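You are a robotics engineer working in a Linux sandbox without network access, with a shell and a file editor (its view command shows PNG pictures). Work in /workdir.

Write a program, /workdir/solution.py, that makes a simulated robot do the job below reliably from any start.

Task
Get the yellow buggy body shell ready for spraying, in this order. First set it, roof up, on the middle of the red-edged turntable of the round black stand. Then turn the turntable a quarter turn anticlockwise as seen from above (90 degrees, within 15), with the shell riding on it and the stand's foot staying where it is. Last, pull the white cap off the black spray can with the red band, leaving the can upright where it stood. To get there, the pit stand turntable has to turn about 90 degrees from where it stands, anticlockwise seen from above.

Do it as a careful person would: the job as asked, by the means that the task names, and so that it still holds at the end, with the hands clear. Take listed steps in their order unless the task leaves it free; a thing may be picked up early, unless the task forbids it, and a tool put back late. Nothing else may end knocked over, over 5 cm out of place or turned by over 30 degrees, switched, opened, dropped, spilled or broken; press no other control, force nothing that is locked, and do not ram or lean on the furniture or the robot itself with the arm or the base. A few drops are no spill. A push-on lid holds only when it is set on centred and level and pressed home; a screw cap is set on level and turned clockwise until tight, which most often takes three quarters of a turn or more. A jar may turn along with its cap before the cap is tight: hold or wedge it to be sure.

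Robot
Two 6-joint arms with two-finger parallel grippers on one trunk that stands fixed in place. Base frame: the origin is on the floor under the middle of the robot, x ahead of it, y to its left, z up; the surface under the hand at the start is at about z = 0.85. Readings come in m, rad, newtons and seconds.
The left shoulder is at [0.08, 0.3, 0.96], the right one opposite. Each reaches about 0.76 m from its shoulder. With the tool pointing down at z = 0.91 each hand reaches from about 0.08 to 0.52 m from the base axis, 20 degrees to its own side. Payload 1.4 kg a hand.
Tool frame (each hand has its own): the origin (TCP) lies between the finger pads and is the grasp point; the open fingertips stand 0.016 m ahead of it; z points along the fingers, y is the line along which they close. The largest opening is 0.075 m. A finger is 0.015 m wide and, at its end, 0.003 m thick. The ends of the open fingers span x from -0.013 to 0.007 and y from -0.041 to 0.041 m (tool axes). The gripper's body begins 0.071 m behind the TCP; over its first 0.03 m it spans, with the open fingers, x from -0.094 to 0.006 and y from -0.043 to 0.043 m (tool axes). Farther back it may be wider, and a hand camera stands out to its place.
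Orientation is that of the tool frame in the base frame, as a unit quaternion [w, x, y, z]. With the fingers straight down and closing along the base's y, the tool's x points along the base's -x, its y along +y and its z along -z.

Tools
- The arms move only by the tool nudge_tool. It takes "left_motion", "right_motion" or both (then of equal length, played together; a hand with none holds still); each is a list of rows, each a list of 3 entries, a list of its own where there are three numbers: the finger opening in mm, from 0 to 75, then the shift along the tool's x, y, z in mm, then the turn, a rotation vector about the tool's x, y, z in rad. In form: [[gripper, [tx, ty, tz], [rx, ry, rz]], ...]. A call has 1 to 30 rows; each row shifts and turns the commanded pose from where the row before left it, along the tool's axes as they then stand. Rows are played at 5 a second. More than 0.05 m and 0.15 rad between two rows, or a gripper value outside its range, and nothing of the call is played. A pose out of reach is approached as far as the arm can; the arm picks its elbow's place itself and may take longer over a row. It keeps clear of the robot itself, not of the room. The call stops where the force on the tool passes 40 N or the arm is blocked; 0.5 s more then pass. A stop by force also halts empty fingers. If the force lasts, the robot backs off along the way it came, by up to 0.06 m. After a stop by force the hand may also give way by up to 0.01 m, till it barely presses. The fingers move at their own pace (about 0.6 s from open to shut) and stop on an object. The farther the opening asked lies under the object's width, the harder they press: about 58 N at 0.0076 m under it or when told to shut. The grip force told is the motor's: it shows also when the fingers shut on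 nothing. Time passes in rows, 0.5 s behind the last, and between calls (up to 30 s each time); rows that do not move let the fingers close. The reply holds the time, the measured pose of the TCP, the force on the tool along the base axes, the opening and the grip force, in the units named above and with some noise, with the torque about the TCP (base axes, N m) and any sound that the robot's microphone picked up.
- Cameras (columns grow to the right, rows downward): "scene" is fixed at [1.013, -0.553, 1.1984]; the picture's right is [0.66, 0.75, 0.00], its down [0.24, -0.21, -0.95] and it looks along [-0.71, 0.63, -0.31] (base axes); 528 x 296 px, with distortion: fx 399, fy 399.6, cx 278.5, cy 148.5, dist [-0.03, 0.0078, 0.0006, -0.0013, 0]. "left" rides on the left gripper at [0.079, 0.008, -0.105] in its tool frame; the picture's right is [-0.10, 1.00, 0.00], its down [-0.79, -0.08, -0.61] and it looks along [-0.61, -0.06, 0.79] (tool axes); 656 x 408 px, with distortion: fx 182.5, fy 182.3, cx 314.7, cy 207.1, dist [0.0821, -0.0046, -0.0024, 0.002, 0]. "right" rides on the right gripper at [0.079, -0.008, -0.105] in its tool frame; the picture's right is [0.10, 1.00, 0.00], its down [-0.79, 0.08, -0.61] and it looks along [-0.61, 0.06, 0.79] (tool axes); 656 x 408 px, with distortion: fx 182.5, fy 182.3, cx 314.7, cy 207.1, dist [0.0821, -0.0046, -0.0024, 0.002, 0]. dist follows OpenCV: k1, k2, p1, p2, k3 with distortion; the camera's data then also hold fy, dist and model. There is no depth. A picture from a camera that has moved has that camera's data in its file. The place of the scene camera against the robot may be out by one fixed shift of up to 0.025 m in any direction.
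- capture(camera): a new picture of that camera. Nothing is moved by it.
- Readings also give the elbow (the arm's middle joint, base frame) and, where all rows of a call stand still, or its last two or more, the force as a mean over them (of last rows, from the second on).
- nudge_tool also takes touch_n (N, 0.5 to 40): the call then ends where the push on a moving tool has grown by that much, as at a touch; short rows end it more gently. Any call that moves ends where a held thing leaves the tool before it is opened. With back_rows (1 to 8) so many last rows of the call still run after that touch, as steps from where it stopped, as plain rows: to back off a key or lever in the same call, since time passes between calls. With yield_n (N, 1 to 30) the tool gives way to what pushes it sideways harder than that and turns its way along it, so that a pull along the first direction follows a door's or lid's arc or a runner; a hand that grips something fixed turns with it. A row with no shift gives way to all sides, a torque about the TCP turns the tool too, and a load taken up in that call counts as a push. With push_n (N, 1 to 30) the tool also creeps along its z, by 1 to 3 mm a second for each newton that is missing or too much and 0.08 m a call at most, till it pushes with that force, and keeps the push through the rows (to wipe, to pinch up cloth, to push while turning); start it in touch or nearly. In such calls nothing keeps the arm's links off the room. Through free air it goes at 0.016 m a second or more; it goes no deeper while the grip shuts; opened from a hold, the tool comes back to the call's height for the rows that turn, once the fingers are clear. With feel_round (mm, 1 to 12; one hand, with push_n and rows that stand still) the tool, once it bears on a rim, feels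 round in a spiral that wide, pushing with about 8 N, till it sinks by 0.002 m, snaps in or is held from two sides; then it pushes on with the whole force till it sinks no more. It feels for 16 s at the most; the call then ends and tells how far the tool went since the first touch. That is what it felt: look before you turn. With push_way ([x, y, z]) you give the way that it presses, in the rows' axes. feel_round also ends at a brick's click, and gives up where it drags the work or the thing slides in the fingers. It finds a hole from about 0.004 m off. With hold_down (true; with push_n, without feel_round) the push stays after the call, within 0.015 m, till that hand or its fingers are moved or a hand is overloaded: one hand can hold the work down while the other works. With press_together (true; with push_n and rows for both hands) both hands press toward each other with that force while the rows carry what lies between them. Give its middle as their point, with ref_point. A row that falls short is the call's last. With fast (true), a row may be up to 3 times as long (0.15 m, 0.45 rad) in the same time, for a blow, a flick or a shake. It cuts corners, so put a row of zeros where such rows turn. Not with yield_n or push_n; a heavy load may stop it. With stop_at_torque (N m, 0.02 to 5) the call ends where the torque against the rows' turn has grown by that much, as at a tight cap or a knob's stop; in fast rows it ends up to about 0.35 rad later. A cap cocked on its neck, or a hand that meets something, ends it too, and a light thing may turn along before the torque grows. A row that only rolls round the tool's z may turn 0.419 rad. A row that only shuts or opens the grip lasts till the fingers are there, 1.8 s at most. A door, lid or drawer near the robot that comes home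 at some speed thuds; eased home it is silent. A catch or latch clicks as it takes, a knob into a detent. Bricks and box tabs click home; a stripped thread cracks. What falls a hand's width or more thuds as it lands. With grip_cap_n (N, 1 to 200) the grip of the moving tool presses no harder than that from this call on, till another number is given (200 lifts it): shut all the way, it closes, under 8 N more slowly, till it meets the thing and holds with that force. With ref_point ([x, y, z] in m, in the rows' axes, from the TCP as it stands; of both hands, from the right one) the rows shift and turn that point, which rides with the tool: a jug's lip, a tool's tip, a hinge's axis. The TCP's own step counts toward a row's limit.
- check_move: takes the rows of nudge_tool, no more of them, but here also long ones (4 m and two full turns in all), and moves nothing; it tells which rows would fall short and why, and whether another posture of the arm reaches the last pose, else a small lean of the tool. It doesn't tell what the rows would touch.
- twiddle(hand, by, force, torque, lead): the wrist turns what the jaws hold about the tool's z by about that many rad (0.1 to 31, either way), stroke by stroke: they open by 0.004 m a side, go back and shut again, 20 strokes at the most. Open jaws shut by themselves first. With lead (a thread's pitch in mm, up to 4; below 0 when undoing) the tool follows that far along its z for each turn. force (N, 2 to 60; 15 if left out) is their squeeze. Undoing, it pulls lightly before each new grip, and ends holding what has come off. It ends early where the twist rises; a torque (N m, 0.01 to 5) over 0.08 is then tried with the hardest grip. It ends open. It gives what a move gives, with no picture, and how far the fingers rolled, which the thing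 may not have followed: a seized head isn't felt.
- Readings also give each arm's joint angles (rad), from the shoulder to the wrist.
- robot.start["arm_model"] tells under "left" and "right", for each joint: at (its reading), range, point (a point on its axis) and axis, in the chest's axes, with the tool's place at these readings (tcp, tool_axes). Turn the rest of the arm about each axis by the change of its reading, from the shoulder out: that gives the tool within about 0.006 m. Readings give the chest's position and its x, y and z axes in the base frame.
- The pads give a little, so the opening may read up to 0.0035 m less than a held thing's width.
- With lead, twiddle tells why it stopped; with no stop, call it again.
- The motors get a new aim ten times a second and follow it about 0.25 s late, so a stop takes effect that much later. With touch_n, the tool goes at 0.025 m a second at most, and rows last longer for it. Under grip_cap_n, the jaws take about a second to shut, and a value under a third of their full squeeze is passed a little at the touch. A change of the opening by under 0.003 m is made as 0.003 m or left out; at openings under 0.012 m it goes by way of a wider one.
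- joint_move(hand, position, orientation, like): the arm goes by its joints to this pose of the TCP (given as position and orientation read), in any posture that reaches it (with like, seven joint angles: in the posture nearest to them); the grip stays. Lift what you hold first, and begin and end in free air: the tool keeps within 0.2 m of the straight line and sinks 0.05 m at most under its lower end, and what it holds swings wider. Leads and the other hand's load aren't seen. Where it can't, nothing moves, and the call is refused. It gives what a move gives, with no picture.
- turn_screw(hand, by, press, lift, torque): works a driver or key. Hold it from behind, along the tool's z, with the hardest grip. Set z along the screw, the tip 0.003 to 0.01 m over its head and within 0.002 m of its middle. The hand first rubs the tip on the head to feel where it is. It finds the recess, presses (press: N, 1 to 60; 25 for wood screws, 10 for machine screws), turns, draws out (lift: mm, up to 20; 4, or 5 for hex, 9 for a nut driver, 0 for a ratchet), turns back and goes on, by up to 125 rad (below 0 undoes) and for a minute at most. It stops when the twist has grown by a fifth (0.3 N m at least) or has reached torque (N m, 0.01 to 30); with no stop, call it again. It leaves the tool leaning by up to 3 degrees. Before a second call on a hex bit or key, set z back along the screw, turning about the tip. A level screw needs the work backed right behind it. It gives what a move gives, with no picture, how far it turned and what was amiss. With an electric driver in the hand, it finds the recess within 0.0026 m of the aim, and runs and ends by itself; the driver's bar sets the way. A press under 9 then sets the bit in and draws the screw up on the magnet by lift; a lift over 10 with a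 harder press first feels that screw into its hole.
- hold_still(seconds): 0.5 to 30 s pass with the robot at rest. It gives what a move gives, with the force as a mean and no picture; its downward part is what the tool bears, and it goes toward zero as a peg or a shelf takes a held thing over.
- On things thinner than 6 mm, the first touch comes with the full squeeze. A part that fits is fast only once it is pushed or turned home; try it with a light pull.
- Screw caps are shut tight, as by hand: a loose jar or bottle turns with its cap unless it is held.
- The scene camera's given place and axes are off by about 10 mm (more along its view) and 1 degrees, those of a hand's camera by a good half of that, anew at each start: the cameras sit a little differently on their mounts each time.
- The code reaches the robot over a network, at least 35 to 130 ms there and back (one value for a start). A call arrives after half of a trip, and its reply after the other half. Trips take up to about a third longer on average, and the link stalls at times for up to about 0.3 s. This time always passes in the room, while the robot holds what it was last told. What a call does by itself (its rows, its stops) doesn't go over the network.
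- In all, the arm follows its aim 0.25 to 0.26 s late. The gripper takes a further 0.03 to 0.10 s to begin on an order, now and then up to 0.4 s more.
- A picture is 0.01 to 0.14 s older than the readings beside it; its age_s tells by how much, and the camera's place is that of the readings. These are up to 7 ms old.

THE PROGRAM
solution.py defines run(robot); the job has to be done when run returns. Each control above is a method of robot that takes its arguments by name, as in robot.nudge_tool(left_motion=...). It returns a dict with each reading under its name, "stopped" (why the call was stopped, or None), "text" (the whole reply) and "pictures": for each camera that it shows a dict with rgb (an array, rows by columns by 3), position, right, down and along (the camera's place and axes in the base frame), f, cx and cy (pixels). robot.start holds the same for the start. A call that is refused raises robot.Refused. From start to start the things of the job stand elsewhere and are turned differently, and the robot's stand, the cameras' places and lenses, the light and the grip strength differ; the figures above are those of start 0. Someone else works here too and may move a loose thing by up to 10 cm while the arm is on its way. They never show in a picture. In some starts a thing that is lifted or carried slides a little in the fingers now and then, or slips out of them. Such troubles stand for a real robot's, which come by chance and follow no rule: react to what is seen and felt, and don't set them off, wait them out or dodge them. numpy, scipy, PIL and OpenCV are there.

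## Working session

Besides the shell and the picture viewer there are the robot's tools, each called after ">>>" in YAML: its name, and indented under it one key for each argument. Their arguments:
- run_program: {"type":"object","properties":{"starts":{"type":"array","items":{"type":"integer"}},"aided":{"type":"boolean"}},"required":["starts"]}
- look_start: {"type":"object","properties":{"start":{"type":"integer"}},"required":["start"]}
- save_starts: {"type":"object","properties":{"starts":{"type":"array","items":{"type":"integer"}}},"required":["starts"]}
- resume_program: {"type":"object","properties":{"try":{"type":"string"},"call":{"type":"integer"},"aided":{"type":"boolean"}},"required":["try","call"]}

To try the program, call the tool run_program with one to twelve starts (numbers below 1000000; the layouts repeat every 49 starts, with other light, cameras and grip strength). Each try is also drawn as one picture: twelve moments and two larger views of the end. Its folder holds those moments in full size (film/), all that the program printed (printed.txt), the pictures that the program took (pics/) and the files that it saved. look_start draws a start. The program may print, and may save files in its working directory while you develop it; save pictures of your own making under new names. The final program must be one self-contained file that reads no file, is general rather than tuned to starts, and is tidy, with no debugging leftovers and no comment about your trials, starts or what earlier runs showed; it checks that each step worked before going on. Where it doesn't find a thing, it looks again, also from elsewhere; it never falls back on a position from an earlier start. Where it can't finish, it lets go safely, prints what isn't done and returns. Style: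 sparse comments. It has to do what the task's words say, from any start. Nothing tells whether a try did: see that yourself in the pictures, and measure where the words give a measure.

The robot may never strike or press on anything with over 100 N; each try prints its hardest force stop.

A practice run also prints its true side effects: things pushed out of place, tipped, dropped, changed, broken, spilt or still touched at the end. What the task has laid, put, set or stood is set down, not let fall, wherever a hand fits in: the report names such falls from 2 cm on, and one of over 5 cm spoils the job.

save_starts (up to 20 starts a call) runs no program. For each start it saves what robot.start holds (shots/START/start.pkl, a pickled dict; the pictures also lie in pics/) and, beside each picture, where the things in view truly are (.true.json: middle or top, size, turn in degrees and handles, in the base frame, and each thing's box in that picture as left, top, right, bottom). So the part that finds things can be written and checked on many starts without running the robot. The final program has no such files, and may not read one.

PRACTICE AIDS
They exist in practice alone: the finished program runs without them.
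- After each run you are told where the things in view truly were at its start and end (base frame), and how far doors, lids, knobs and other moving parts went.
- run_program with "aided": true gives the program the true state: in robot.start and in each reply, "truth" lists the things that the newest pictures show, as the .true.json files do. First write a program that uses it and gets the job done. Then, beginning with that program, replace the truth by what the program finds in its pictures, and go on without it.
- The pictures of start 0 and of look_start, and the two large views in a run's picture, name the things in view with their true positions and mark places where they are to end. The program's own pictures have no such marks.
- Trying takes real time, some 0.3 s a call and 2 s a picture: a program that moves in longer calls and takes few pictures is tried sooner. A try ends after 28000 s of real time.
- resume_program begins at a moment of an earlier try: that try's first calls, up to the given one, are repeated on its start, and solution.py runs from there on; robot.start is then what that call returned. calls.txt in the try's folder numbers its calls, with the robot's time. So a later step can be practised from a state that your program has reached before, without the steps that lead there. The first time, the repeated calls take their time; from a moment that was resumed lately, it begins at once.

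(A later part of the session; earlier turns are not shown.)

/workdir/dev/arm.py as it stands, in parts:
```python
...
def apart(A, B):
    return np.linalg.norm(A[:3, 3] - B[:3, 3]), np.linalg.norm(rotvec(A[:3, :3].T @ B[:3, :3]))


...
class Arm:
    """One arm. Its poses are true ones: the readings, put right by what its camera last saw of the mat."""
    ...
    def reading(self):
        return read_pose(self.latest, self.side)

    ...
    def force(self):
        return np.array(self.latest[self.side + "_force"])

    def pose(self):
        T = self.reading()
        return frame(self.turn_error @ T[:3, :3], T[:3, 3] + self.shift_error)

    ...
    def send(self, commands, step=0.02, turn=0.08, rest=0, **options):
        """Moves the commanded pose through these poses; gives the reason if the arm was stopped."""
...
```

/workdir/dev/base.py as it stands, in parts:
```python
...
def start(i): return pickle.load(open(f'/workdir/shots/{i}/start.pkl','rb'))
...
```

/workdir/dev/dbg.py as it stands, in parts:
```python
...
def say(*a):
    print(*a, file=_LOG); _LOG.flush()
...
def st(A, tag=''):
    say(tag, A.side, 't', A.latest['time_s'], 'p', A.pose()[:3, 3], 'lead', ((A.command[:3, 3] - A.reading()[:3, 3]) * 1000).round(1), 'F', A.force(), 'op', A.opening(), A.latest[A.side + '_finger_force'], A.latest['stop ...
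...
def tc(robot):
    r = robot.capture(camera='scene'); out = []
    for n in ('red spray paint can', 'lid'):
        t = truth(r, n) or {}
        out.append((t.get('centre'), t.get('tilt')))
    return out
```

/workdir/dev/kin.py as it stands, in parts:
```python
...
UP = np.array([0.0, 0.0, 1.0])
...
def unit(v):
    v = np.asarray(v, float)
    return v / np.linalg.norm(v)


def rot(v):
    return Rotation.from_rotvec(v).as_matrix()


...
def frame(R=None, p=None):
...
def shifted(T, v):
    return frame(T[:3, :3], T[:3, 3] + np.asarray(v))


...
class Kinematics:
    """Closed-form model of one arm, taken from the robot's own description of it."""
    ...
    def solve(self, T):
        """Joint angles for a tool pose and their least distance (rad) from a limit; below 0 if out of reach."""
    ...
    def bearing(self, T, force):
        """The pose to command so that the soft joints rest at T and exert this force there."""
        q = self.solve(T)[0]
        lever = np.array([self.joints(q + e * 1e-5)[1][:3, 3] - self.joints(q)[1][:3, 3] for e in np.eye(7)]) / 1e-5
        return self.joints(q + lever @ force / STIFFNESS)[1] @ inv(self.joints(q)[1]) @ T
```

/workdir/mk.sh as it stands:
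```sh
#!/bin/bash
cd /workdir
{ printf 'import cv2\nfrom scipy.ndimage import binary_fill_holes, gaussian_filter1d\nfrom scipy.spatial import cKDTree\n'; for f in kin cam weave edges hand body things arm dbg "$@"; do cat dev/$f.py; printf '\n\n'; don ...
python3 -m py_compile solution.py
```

>>> run_program:
  starts: [4]
  aided: true

```text
start 4: the program ran to its end; ended at 52 s after 47 calls; force stops 0; side effects: paint/cap is still touched; picture: runs/013_start4/film.png
truly, at the start (base frame, m): buggy body shell middle [0.627, -0.279, 0.872], turned -90.0 degrees; pit stand top top [0.57, -0.05, 0.902], turned -90.0 degrees; pit stand turntable middle [0.57, -0.05, 0.897], turned to -0.0 degrees (shut 0.0, open 360.0); red spray paint can middle [0.511, 0.163, 0.939], turned -139.0 degrees; lid middle [0.511, 0.163, 1.023], turned -139.0 degrees; pit stand middle [0.57, -0.05, 0.871], turned -90.0 degrees; kitchen scale tare button middle [0.704, 0.185, 0.869], slid to -0.0 (shut 0.0, open 0.002); ribbed front wheel middle [0.738, -0.352, 0.877], turned -3.0 degrees; steering knuckle middle [0.738, -0.358, 0.877], turned to -0.0 degrees (shut -25.0, open 25.0); front suspension arm middle [0.736, -0.386, 0.875], turned to -0.1 degrees (shut -2.0, open 11.0); tie rod middle [0.752, -0.381, 0.877], slid to -0.0 (shut -0.007, open 0.007); front suspension arm middle [0.738, -0.463, 0.875], turned to -0.1 degrees (shut -2.0, open 11.0); steering knuckle middle [0.74, -0.49, 0.877], turned to -0.0 degrees (shut -25.0, open 25.0); tie rod middle [0.755, -0.468, 0.877], slid to -0.0 (shut -0.007, open 0.007); ribbed front wheel middle [0.74, -0.5, 0.877], turned 0.0 degrees; kitchen scale middle [0.79, 0.24, 0.859], turned -90.0 degrees
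truly, at the end (base frame, m): buggy body shell middle [0.627, -0.279, 0.872], turned -90.0 degrees; pit stand top top [0.57, -0.05, 0.902], turned -90.0 degrees; pit stand turntable middle [0.57, -0.05, 0.897], turned to -0.0 degrees (shut 0.0, open 360.0); red spray paint can middle [0.51, 0.164, 0.939], turned -139.0 degrees; lid middle [0.51, 0.163, 1.023], turned -139.0 degrees; kitchen scale tare button middle [0.704, 0.185, 0.869], slid to -0.0 (shut 0.0, open 0.002); pit stand middle [0.57, -0.05, 0.871], turned -90.0 degrees; pliers middle [0.688, 0.008, 0.858], turned -84.0 degrees; kitchen scale middle [0.79, 0.24, 0.859], turned -90.0 degrees; servo tester switch middle [0.772, -0.161, 0.868], slid to 0.0 (shut 0.0, open 0.008)
truly, parts that move: pit stand turntable turns from 0 (shut) to 360 (open) degrees: -0 at the start, -0 to -0 on the way, -0 at the end; kitchen scale tare button slides from 0 (shut) to 2 (open) mm: -0 at the start, -0 to -0 on the way, -0 at the end; steering knuckle turns from -25 (shut) to 25 (open) degrees: -0 at the start, -0 to -0 on the way, -0 at the end; front suspension arm turns from -2 (shut) to 11 (open) degrees: -0.1 at the start, -0.1 to -0.1 on the way, -0.1 at the end; tie rod slides from -7 (shut) to 7 (open) mm: -0 at the start, -0 to -0 on the way, -0 at the end; front suspension arm turns from -2 (shut) to 11 (open) degrees: -0.1 at the start, -0.1 to -0.1 on the way, -0.1 at the end; steering knuckle turns from -25 (shut) to 25 (open) degrees: -0 at the start, -0 to -0 on the way, -0 at the end; servo tester switch slides from 0 (shut) to 8 (open) mm: 0 at the start, 0 to 0 on the way, 0 at the end
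```

```bash
cd /workdir; cut -c1-190 runs/013_start4/log.txt | head -70
```

```text
C [ 0.5097  0.1594 -0.0001] [0.511 0.163 0.   ] 0.046400346
room 0.3238654153346605 0.09425179522717908
D [ 0.5148  0.1634 -0.0007] [0.511 0.163 0.   ] 0.036194146
room 0.47443572286760965 0.07129676248903499
[ 0.5046  0.1577 -0.0003] 0.0
[ 0.5163  0.1641 -0.0001] 0.0062074694
at left t 22.9 p [0.5076 0.1625 0.9619] lead [ 2.3 -0.8 -1.8] F [-3.5  0.6  1.3] op 0.0749 0.1  
[([0.511, 0.163, 0.939], 0), ([0.511, 0.163, 1.023], 0)]
shut left t 25.0 p [0.5111 0.163  0.9625] lead [-1.2 -1.3 -2.4] F [-0.2  0.4  1. ] op 0.0659 35.2  
[([0.511, 0.163, 0.939], 0), ([0.511, 0.163, 1.023], 0)]
every row is in reach
at right t 32.3 p [0.5152 0.1626 1.03  ] lead [ 1.2  2.4 -5. ] F [-1.3 -1.9  0. ] op 0.0749 0.0  
[([0.511, 0.163, 0.939], 0), ([0.511, 0.163, 1.023], 0)]
shut right t 34.8 p [0.513  0.1648 1.0294] lead [ 3.4  0.2 -4.4] F [-0.9 -0.9  0.9] op 0.0641 21.7  
[([0.511, 0.163, 0.939], 0), ([0.511, 0.162, 1.023], 0)]
press 5 left t 36.7 p [0.5109 0.1634 0.9613] lead [ -7.7  -0.5 -23.9] F [0.2 0.1 4.2] op 0.0659 35.0  
[0.0025 0.0036 0.003 ]
press 10 left t 38.3 p [0.5112 0.1638 0.9599] lead [-17.9  -0.9 -46.8] F [0.8 0.9 9.4] op 0.0659 34.5  
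[0.0022 0.0158 0.0073]
[([0.511, 0.163, 0.939], 0), ([0.511, 0.163, 1.023], 0)]
pull 2 right t 40.1 p [0.5125 0.1657 1.0308] lead [ 4.   2.9 21.8] F [ 0.2 -0.3 -2. ] op 0.0641 21.2  
[1.4 0.5 8.4] [0.5112 0.1639 0.9598] [([0.511, 0.163, 0.939], 0), ([0.511, 0.163, 1.023], 0)]
pull 4 right t 42.0 p [0.5132 0.1652 1.0317] lead [ 5.9  6.4 44.7] F [ 2.2  1.7 -2.6] op 0.0641 21.7  
[ 0.4 -0.1  8.9] [0.5111 0.1639 0.9599] [([0.511, 0.163, 0.939], 0), ([0.511, 0.163, 1.023], 0)]
pull 6 right t 43.8 p [0.5129 0.1655 1.0328] lead [ 7.9  8.2 67.7] F [ 1.4  2.  -5.3] op 0.0641 21.7  
[1.3 0.4 8.8] [0.5111 0.1639 0.9599] [([0.511, 0.163, 0.939], 0), ([0.511, 0.163, 1.023], 0)]
pull 8 right t 46.1 p [0.5129 0.1647 1.0301] lead [0. 0. 0.] F [ 0.4  0.  -0.2] op 0.0641 21.4 stopped in row 6 (right hand): the arm was blocked; the commanded pose is now the measured one 
[0.2 0.2 0.4] [0.5115 0.1638 0.9619] [([0.511, 0.163, 0.939], 0), ([0.511, 0.163, 1.023], 0)]
.202, -0.1648, 1.156]
right joints allow a turn about the tool's z of: [1.92, -2.094]
chest position: [-0.0, -0.0002, 0.9599]
chest axes: [[1.0, 0.0, 0.0], [0.0, 1.0, 0.0], [0.0, 0.0, 1.0]]
stops so far: 1
stopped in row 6 (right hand): the arm was blocked; the commanded pose is now the measured one
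```

View /workdir/runs/013_start4/film.png

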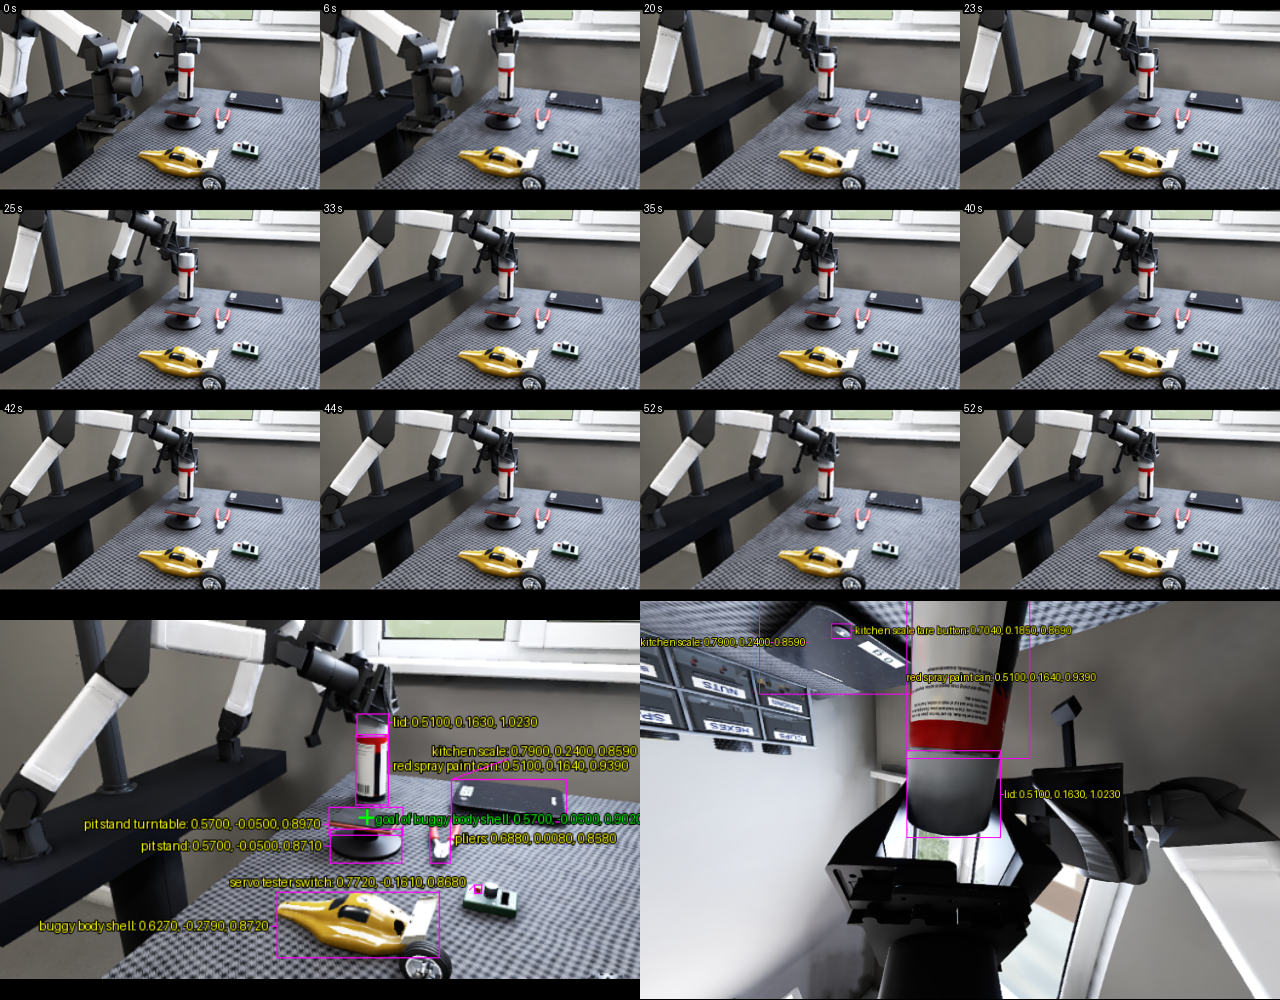

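```bash
cd /workdir; sed -n 24,47p runs/013_start4/calls.txt | tr '\n' ';'; cat >> dev/dbg.py <<'E'
def bare(robot, side, latest, n, grip):
    s = pickle.load(open(f'/workdir/shots/{n}/start.pkl', 'rb'))
    A = Arm.__new__(Arm); A.robot, A.side, A.latest = robot, side, latest
    A.kin = Kinematics(s['arm_model'][side], frame(np.array(s['chest axes']).T, s['chest position']))
    A.command = A.reading(); A.grip = grip; A.turn_error, A.shift_error = np.eye(3), np.zeros(3)
    return A
def lead(A):
    return 'dq', (1000 * (A.kin.solve(A.command)[0] - A.kin.solve(A.reading())[0])).round(), 'rot', round(apart(A.command, A.reading())[1], 3), 'tq', A.latest[A.side + '_torque']
E
cat > dev/e9.py <<'E'
def run(robot):
    latest = dict(robot.start); latest.update(robot.hold_still(seconds=0.5))
    L, R = bare(robot, 'left', latest, 4, 0), bare(robot, 'right', latest, 4, 0)
    TL, TR = L.reading(), R.reading()
    for f in (5, 10, 13):
        L.send([L.kin.bearing(TL, -UP * f)], step=0.01, rest=2); st(L, f'press {f}'); say(*lead(L))
    for h in range(10, 130, 10):
        R.send([shifted(TR, UP * h / 1000)], step=0.005, rest=2); st(R, f'pull {h}'); say(*lead(R)); say(L.force(), L.pose()[:3, 3], tc(robot))
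        if R.pose()[2, 3] > 1.075 or R.latest['stopped']: break
E
./mk.sh e9
```

```text
24 29.2 s check_move;25 31.6 s nudge_tool;26 32.3 s nudge_tool;27 32.4 s capture;28 32.7 s capture;29 34.8 s nudge_tool;30 34.9 s capture;31 35.1 s capture;32 36.7 s nudge_tool;33 38.3 s nudge_tool;34 38.3 s capture;35 40.1 s nudge_tool;36 40.2 s capture;37 42.0 s nudge_tool;38 42.0 s capture;39 43.8 s nudge_tool;40 43.8 s capture;41 46.1 s nudge_tool;42 46.1 s capture;43 46.2 s capture;44 46.4 s capture;45 48.2 s nudge_tool;46 49.6 s nudge_tool;47 51.7 s nudge_tool;
```

>>> resume_program:
  try: "013_start4"
  call: 29
  aided: true

```text
start 4: the program ran to its end; ended at 53 s after 24 calls; force stops 0; side effects: paint is still touched; paint/cap is still touched; picture: runs/014_start4/film.png
truly, at the start (base frame, m): buggy body shell middle [0.627, -0.279, 0.872], turned -90.0 degrees; pit stand top top [0.57, -0.05, 0.902], turned -90.0 degrees; pit stand turntable middle [0.57, -0.05, 0.897], turned to -0.0 degrees (shut 0.0, open 360.0); red spray paint can middle [0.511, 0.163, 0.939], turned -139.0 degrees; lid middle [0.511, 0.163, 1.023], turned -139.0 degrees; pit stand middle [0.57, -0.05, 0.871], turned -90.0 degrees; kitchen scale tare button middle [0.704, 0.185, 0.869], slid to -0.0 (shut 0.0, open 0.002); ribbed front wheel middle [0.738, -0.352, 0.877], turned -3.0 degrees; steering knuckle middle [0.738, -0.358, 0.877], turned to -0.0 degrees (shut -25.0, open 25.0); front suspension arm middle [0.736, -0.386, 0.875], turned to -0.1 degrees (shut -2.0, open 11.0); tie rod middle [0.752, -0.381, 0.877], slid to -0.0 (shut -0.007, open 0.007); front suspension arm middle [0.738, -0.463, 0.875], turned to -0.1 degrees (shut -2.0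, open 11.0); steering knuckle middle [0.74, -0.49, 0.877], turned to -0.0 degrees (shut -25.0, open 25.0); tie rod middle [0.755, -0.468, 0.877], slid to -0.0 (shut -0.007, open 0.007); ribbed front wheel middle [0.74, -0.5, 0.877], turned 0.0 degrees; kitchen scale middle [0.79, 0.24, 0.859], turned -90.0 degrees
truly, at the end (base frame, m): buggy body shell middle [0.627, -0.279, 0.872], turned -90.0 degrees; pit stand top top [0.57, -0.05, 0.902], turned -90.0 degrees; pit stand turntable middle [0.57, -0.05, 0.897], turned to -0.0 degrees (shut 0.0, open 360.0); red spray paint can middle [0.51, 0.161, 0.94], turned -140.0 degrees; lid middle [0.512, 0.162, 1.073], turned -140.0 degrees; kitchen scale tare button middle [0.704, 0.185, 0.869], slid to -0.0 (shut 0.0, open 0.002); pit stand middle [0.57, -0.05, 0.871], turned -90.0 degrees; pliers middle [0.688, 0.008, 0.858], turned -84.0 degrees; kitchen scale middle [0.79, 0.24, 0.859], turned -90.0 degrees; servo tester switch middle [0.772, -0.161, 0.868], slid to 0.0 (shut 0.0, open 0.008); servo tester knob middle [0.789, -0.165, 0.872], turned to -0.0 degrees (shut -70.0, open 70.0); servo tester middle [0.79, -0.165, 0.86], turned -90.0 degrees
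truly, parts that move: pit stand turntable turns from 0 (shut) to 360 (open) degrees: -0 at the start, -0 to -0 on the way, -0 at the end; kitchen scale tare button slides from 0 (shut) to 2 (open) mm: -0 at the start, -0 to -0 on the way, -0 at the end; steering knuckle turns from -25 (shut) to 25 (open) degrees: -0 at the start, -0 to -0 on the way, -0 at the end; front suspension arm turns from -2 (shut) to 11 (open) degrees: -0.1 at the start, -0.1 to -0.1 on the way, -0.1 at the end; tie rod slides from -7 (shut) to 7 (open) mm: -0 at the start, -0 to -0 on the way, -0 at the end; front suspension arm turns from -2 (shut) to 11 (open) degrees: -0.1 at the start, -0.1 to -0.1 on the way, -0.1 at the end; steering knuckle turns from -25 (shut) to 25 (open) degrees: -0 at the start, -0 to -0 on the way, -0 at the end; servo tester switch slides from 0 (shut) to 8 (open) mm: 0 at the start, 0 to 0 on the way, 0 at the end
```

```bash
cd /workdir; cut -c1-190 runs/014_start4/log.txt | head -70
```

```text
press 5 left t 37.4 p [0.511  0.1633 0.9602] lead [ -7.7  -0.3 -23.9] F [1.1 1.3 5.5] op 0.0659 34.4  
dq [ 1. 25.  0. 19. 59.  6. -2.] rot 0.101 tq [-0.02, 0.03, -0.04]
press 10 left t 39.0 p [0.5108 0.1635 0.9588] lead [-17.4  -0.5 -46.9] F [0.2 1.4 9.4] op 0.0659 34.6  
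dq [  1.  53.   0.  37. 112.   9.  -0.] rot 0.202 tq [-0.04, 0.03, 0.03]
press 13 left t 40.3 p [0.5109 0.1638 0.9573] lead [-24.4  -0.8 -59.6] F [ 1.5  1.2 12.1] op 0.0659 33.9  
dq [  1.  68.   0.  51. 137.  12.   4.] rot 0.26 tq [-0.08, -0.01, -0.04]
pull 10 right t 41.7 p [0.5132 0.1644 1.0334] lead [-0.2  0.2  9.5] F [-4.1 -5.  -3.5] op 0.0641 21.8  
dq [ -1.  -5.   0. -19.  13.  -6.   1.] rot 0.013 tq [0.08, -0.13, 0.04]
[ 1.   0.3 11.5] [0.5108 0.1636 0.9573] [([0.511, 0.163, 0.939], 0), ([0.511, 0.162, 1.023], 0)]
pull 20 right t 43.1 p [0.5128 0.1636 1.0341] lead [ 0.2  1.  18.8] F [-4.2 -2.7 -4.6] op 0.0641 21.6  
dq [ -1. -10.   0. -33.  12.  -6.   3.] rot 0.031 tq [0.08, -0.22, 0.02]
[ 1.6  0.8 12.4] [0.5105 0.1631 0.9575] [([0.511, 0.162, 0.939], 0), ([0.511, 0.162, 1.023], 0)]
pull 30 right t 44.5 p [0.5126 0.1634 1.0346] lead [ 0.4  1.2 28.3] F [-5.7 -4.4 -6.5] op 0.0641 21.6  
dq [ -1. -25.   0. -25.  -6.  -6.   3.] rot 0.057 tq [0.14, -0.2, 0.09]
[ 0.9  0.4 12. ] [0.5105 0.163  0.9576] [([0.511, 0.162, 0.94], 1), ([0.51, 0.161, 1.023], 1)]
pull 40 right t 45.9 p [0.5118 0.163  1.0352] lead [ 1.2  1.6 37.7] F [-5.  -4.2 -7.9] op 0.0641 21.5  
dq [ -2. -32.   0. -34. -14. -11.   3.] rot 0.08 tq [0.17, -0.2, 0.09]
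[ 0.4 -0.4 13.6] [0.5102 0.1626 0.9576] [([0.51, 0.162, 0.94], 1), ([0.51, 0.161, 1.023], 1)]
pull 50 right t 47.2 p [0.5117 0.1618 1.0358] lead [ 1.3  2.8 47.1] F [-5.2 -4.8 -9.9] op 0.0641 21.4  
dq [ -1. -38.   0. -44. -22. -12.   3.] rot 0.104 tq [0.11, -0.18, 0.05]
[ 0.9 -0.3 12.9] [0.5101 0.1624 0.9577] [([0.51, 0.161, 0.94], 1), ([0.51, 0.16, 1.023], 1)]
pull 60 right t 48.6 p [0.5112 0.1612 1.0367] lead [ 1.8  3.4 56.2] F [ -5.6  -5.5 -10.2] op 0.0641 21.2  
dq [ -2. -52.   0. -35. -46. -16.   4.] rot 0.133 tq [0.13, -0.2, 0.04]
[-0.1  0.6 11.9] [0.5099 0.1621 0.9578] [([0.51, 0.161, 0.94], 1), ([0.509, 0.159, 1.024], 1)]
pull 70 right t 50.1 p [0.5109 0.1608 1.0371] lead [ 2.1  3.8 65.8] F [ -4.1  -4.8 -10.4] op 0.0641 21.1  
dq [ -3. -55.   0. -51. -51. -17.   4.] rot 0.157 tq [0.16, -0.16, 0.04]
[ 0.6  0.  12.3] [0.5097 0.1615 0.9579] [([0.51, 0.16, 0.94], 2), ([0.509, 0.158, 1.024], 2)]
pull 80 right t 51.5 p [0.5109 0.1601 1.0384] lead [ 2.1  4.5 74.5] F [-0.7 -1.2 -9.2] op 0.0641 21.1  
dq [ -2. -43.   0. -98. -36. -20.   2.] rot 0.178 tq [0.15, -0.16, 0.04]
[ 0.4  0.4 12.1] [0.5094 0.1611 0.958 ] [([0.51, 0.16, 0.94], 2), ([0.508, 0.157, 1.024], 2)]
pull 90 right t 52.3 p [0.5109 0.1601 1.0384] lead [ 2.1  4.5 84.5] F [ 0.1 -0.7 -9.5] op 0.0641 21.1  
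dq [ -2. -58.   0. -98. -20. -20.   2.] rot 0.178 tq [0.2, -0.17, 0.01]
[ 0.3 -1.  13. ] [0.5094 0.1611 0.958 ] [([0.51, 0.16, 0.94], 2), ([0.508, 0.157, 1.024], 2)]
pull 100 right t 53.1 p [0.5141 0.1633 1.0823] lead [-1.1  1.3 50.6] F [ 0.6  0.5 -1.7] op 0.0641 21.2  
dq [ -2. -69.   0.   0.   2. -19.   2.] rot 0.069 tq [-0.14, 0.06, 0.0]
[ 0.5  1.4 11.2] [0.5102 0.1622 0.9575] [([0.51, 0.161, 0.94], 1), ([0.512, 0.161, 1.072], 9)]
```

```bash
cd /workdir; cat > dev/rt.py <<'E'
import pickle,sys
r=pickle.load(open(sys.argv[1]+'/rec.pkl','rb'))
for x in r[int(sys.argv[2]):int(sys.argv[3]) if len(sys.argv)>3 else None]:
    print([l for l in x[3]['text'].split('\n') if l.startswith(x[0]) and ('pos' in l or 'joint ang' in l or 'orient' in l) or not l.startswith(('left','right','chest'))])
E
python3 dev/rt.py runs/014_start4 -5
```

```text
['time_s: 48.6', 'right_position: [0.5112, 0.1612, 1.0367]', 'right_orientation: [0.429, -0.346, 0.801, 0.235]', 'right_joint angles: [0.763, 0.874, 0.0, 0.654, 0.595, 1.447, 0.017]']
['time_s: 50.1', 'right_position: [0.5109, 0.1608, 1.0371]', 'right_orientation: [0.419, -0.347, 0.807, 0.231]', 'right_joint angles: [0.763, 0.929, 0.0, 0.534, 0.688, 1.449, 0.017]']
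['time_s: 51.5', 'right_position: [0.5109, 0.1601, 1.0384]', 'right_orientation: [0.411, -0.347, 0.812, 0.227]', 'right_joint angles: [0.763, 1.009, 0.0, 0.36, 0.801, 1.449, 0.019]']
['time_s: 52.3', 'right_position: [0.5109, 0.1601, 1.0384]', 'right_orientation: [0.411, -0.347, 0.812, 0.227]', 'right_joint angles: [0.763, 1.009, 0.0, 0.36, 0.801, 1.449, 0.019]']
['time_s: 53.1', 'right_position: [0.5141, 0.1633, 1.0823]', 'right_orientation: [0.456, -0.34, 0.786, 0.244]', 'right_joint angles: [0.763, 0.984, 0.0, 0.3, 0.773, 1.45, 0.019]', 'heard: pop']
```

```bash
cd /workdir; cat > dev/e9.py <<'E'
def run(robot):
    latest = dict(robot.start); latest.update(robot.hold_still(seconds=0.5))
    L, R = bare(robot, 'left', latest, 4, 0), bare(robot, 'right', latest, 4, 0)
    TL, TR = L.reading(), R.reading()
    for f in (5, 10, 13):
        L.send([L.kin.bearing(TL, -UP * f)], step=0.01, rest=2)
    B = R.kin.bearing(TR, UP * 5)
    R.send([B], step=0.01, rest=2); st(R, 'pull 5')
    d = unit(TR[:3, 2] * [1, 1, 0])
    for name, axis in (('roll', d), ('twist', UP), ('pitch', np.cross(UP, d))):
        for a in (0.08, 0.16, -0.08, -0.16, 0):
            R.send([frame(rot(axis * a) @ B[:3, :3], B[:3, 3])], turn=0.04, rest=2); st(R, f'{name} {a}'); say(*lead(R), tc(robot), 'pop' in latest['text'])
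            if R.pose()[2, 3] > 1.06 or R.latest['stopped']: return
    for f in (8, 12, 16, 20):
        way = (R.command[:3, :3].T @ UP).tolist()
        latest.update(robot.nudge_tool(right_motion=[[0, [0, 0, 0], [0, 0, 0]]] * 10, push_n=f, push_way=way))
        st(R, f'push_n {f}'); say([l for l in latest['text'].split('\n') if not l.startswith(('left', 'right', 'chest'))], L.force(), tc(robot))
        if R.pose()[2, 3] > 1.06 or R.latest['stopped']: return
E
./mk.sh e9
```

```text
(no output)
```

>>> resume_program:
  try: "013_start4"
  call: 29
  aided: true

```text
start 4: the program ran to its end; ended at 44 s after 7 calls; force stops 0; side effects: paint is still touched; paint/cap is still touched; picture: runs/015_start4/film.png
truly, at the start (base frame, m): buggy body shell middle [0.627, -0.279, 0.872], turned -90.0 degrees; pit stand top top [0.57, -0.05, 0.902], turned -90.0 degrees; pit stand turntable middle [0.57, -0.05, 0.897], turned to -0.0 degrees (shut 0.0, open 360.0); red spray paint can middle [0.511, 0.163, 0.939], turned -139.0 degrees; lid middle [0.511, 0.163, 1.023], turned -139.0 degrees; pit stand middle [0.57, -0.05, 0.871], turned -90.0 degrees; kitchen scale tare button middle [0.704, 0.185, 0.869], slid to -0.0 (shut 0.0, open 0.002); ribbed front wheel middle [0.738, -0.352, 0.877], turned -3.0 degrees; steering knuckle middle [0.738, -0.358, 0.877], turned to -0.0 degrees (shut -25.0, open 25.0); front suspension arm middle [0.736, -0.386, 0.875], turned to -0.1 degrees (shut -2.0, open 11.0); tie rod middle [0.752, -0.381, 0.877], slid to -0.0 (shut -0.007, open 0.007); front suspension arm middle [0.738, -0.463, 0.875], turned to -0.1 degrees (shut -2.0, open 11.0); steering knuckle middle [0.74, -0.49, 0.877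], turned to -0.0 degrees (shut -25.0, open 25.0); tie rod middle [0.755, -0.468, 0.877], slid to -0.0 (shut -0.007, open 0.007); ribbed front wheel middle [0.74, -0.5, 0.877], turned 0.0 degrees; kitchen scale middle [0.79, 0.24, 0.859], turned -90.0 degrees
truly, at the end (base frame, m): buggy body shell middle [0.627, -0.279, 0.872], turned -90.0 degrees; pit stand top top [0.57, -0.05, 0.902], turned -90.0 degrees; pit stand turntable middle [0.57, -0.05, 0.897], turned to -0.0 degrees (shut 0.0, open 360.0); red spray paint can middle [0.511, 0.163, 0.939], turned -139.0 degrees; lid middle [0.518, 0.175, 1.064], turned -140.0 degrees; pit stand middle [0.57, -0.05, 0.871], turned -90.0 degrees; pliers middle [0.688, 0.008, 0.858], turned -84.0 degrees; kitchen scale middle [0.79, 0.24, 0.859], turned -90.0 degrees; servo tester switch middle [0.772, -0.161, 0.868], slid to 0.0 (shut 0.0, open 0.008); servo tester knob middle [0.789, -0.165, 0.872], turned to -0.0 degrees (shut -70.0, open 70.0); servo tester middle [0.79, -0.165, 0.86], turned -90.0 degrees
truly, parts that move: pit stand turntable turns from 0 (shut) to 360 (open) degrees: -0 at the start, -0 to -0 on the way, -0 at the end; kitchen scale tare button slides from 0 (shut) to 2 (open) mm: -0 at the start, -0 to -0 on the way, -0 at the end; steering knuckle turns from -25 (shut) to 25 (open) degrees: -0 at the start, -0 to -0 on the way, -0 at the end; front suspension arm turns from -2 (shut) to 11 (open) degrees: -0.1 at the start, -0.1 to -0.1 on the way, -0.1 at the end; tie rod slides from -7 (shut) to 7 (open) mm: -0 at the start, -0 to -0 on the way, -0 at the end; front suspension arm turns from -2 (shut) to 11 (open) degrees: -0.1 at the start, -0.1 to -0.1 on the way, -0.1 at the end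; steering knuckle turns from -25 (shut) to 25 (open) degrees: -0 at the start, -0 to -0 on the way, -0 at the end; servo tester switch slides from 0 (shut) to 8 (open) mm: 0 at the start, 0 to 0 on the way, 0 at the end
```

```bash
cd /workdir; cut -c1-230 runs/015_start4/log.txt | head -70
```

```text
pull 5 right t 42.5 p [0.5143 0.1645 1.0354] lead [ 5.8  8.1 56.5] F [-4.6 -4.  -5. ] op 0.0641 21.4  
roll 0.08 right t 43.8 p [0.5212 0.1737 1.0756] lead [-1.1 -1.1 16.3] F [-0.5  1.4 -1.2] op 0.0641 21.7  
dq [ -5. -15.   0. -16.   5. -18.   4.] rot 0.029 tq [-0.06, -0.03, -0.06] [([0.511, 0.163, 0.939], 0), ([0.518, 0.175, 1.064], 8)] True
```

```bash
cd /workdir; cat dev/runviews.py; cat dev/t10.py; ls dev; ls runs/005_start0/pics/*.png | wc -l; ls runs/006_start7/pics/*.png | wc -l; cat runs/006_start7/solution.py | tail -22
```

```text
def run_sights():
    if os.path.exists('dev/rs.pkl'): return pickle.load(open('dev/rs.pkl','rb'))
    out=[]
    for d,st in [('005_start0',0),('006_start7',7),('006_start45',45),('006_start37',37)]:
        s=start(st); chest=frame(np.array(s['chest axes']).T,s['chest position'])
        for side in ['right','left']:
            K=Kinematics(s['arm_model'][side],chest)
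            M,q=fit_mount([(View(s['pictures'][side]),.075)],nominal(side))
            for f in sorted(glob.glob(f'runs/{d}/pics/*{side}.png')):
                if f[-13+(side=='left'):][:3] in('007','009','011') and st: continue
                p=loadpic(f); v=View(p); T=v.pose@inv(nominal(side)); pose,area,_=level(v,T@M)
                hid=cv2.dilate(paint(v,hand_parts(.075),M),np.ones((7,7)))
                out.append(dict(n=f'{st}_{os.path.basename(f)[:-4]}',st=st,side=side,p=p,T=T,M=M,pose=pose,area=area,hid=hid,q=K.solve(T)[0]))
    pickle.dump(out,open('dev/rs.pkl','wb')); return out
exec(open('dev/base.py').read()); exec(open('dev/runviews.py').read())
R=run_sights()
for d in R:
    t=things(d['st']); si=Sight(View(d['p']),d['pose'],d['hid']); line=f"{d['n']:13s} a{d['area']:.2f}"; d['obs']=[]
    for name,fn,key,yaw in [('sh',find_shell,'buggy body shell',t['buggy body shell']['yaw']-90),('st',find_stand,'pit stand',0),('can',find_can,'red spray paint can',None)]:
        t0=time.time(); F=fn(si); c=np.array(t[key]['centre']); dist=np.linalg.norm(c-d['pose'][:3,3])
        vis=si.shows(si.project(c[None]+[0,0,.03]))[0]
        if F is None: line+=f' | {name} {"miss" if vis else "-":4s} {dist:.2f}'+' '*12
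        else:
            e=(F[:3,3]-c)[:2]*1000; a=0 if yaw is None else np.degrees(wrap((1+(name=='st'))*(np.arctan2(F[1,0],F[0,0])-np.radians(yaw)))/(1+(name=='st')))
            line+=f' | {name} {e[0]:5.1f} {e[1]:5.1f} {a:4.1f} {dist:.2f}'; d['obs'].append((name,e/1000,dist))
    if d['st'] in(0,7): print(line)
pickle.dump(R,open('dev/rs.pkl','wb'))
arm.py
arm0.py
base.py
body.py
cam.py
dbg.py
e1.py
e2.py
e3.py
e4.py
e5.py
e6.py
e7.py
e8.py
e9.py
edges.py
fing.pkl
fing_ba.py
hand.py
kin.py
rs.pkl
rt.py
runviews.py
shell0.py
shell_ba.py
shelldata.py
shellp.pkl
sv.pkl
t1.py
t10.py
t11.py
t12.py
t13.py
t2.py
t20.py
t21.py
t22.py
t23.py
t24.py
t3.py
t4.py
t5.py
t6.py
t7.py
t8.py
t9.py
t_kin.py
t_reach.py
things.py
truetool.pkl
weave.py
18
27
    c = np.array(truth(robot.start, 'buggy body shell')['centre'])
    for el, d in [(88, 0.17), (55, 0.17), (30, 0.19)]:
        for az in ([180] if el > 80 else [90, 120, 150, 180, 210, 240, 270, 300]):
            e, a = np.radians(el), np.radians(az)
            T = look(R, c + d * np.array([np.cos(e) * np.cos(a), np.cos(e) * np.sin(a), np.sin(e)]), c, UP)
            if T is None: continue
            R.go(shifted(T, [0, 0, 0.03])); R.go(T, hold=1); R.snap(tag='shell')
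            R.go(shifted(T, [0, 0, 0.02]))
    R.go(aim([0.45, -0.3, 1.02], 35, 0, 0))
    s = np.array(truth(robot.start, 'pit stand top')['top'])
    for el, az, d in [(75, 220, 0.13), (35, 220, 0.16), (30, 260, 0.16)]:
        e, a = np.radians(el), np.radians(az)
        T = look(R, s + d * np.array([np.cos(e) * np.cos(a), np.cos(e) * np.sin(a), np.sin(e)]), s, UP)
        if T is None: continue
        R.go(T, hold=1); R.snap(tag='stand')
    R.go(aim([0.42, -0.2, 1.05], 60, 30, 0)); R.snap(tag='far')
    L.go(aim([0.33, 0.3, 1.0], 40, 0, 0), hold=1); L.snap(tag='far')
    k = np.array(truth(robot.start, 'lid')['centre'])
    az = np.degrees(np.arctan2(k[1] - .3, k[0] - .06)); u = np.array([np.cos(np.radians(az)), np.sin(np.radians(az)), 0])
    for tilt, d, h in [(50, 0.1, 0.02), (70, 0.09, 0.0), (70, 0.07, -0.06), (45, 0.06, -0.06)]:
        L.go(aim(k - u * d + [0, 0, h], tilt, az), hold=1); L.snap(tag='can')
    R.snap('scene')
```

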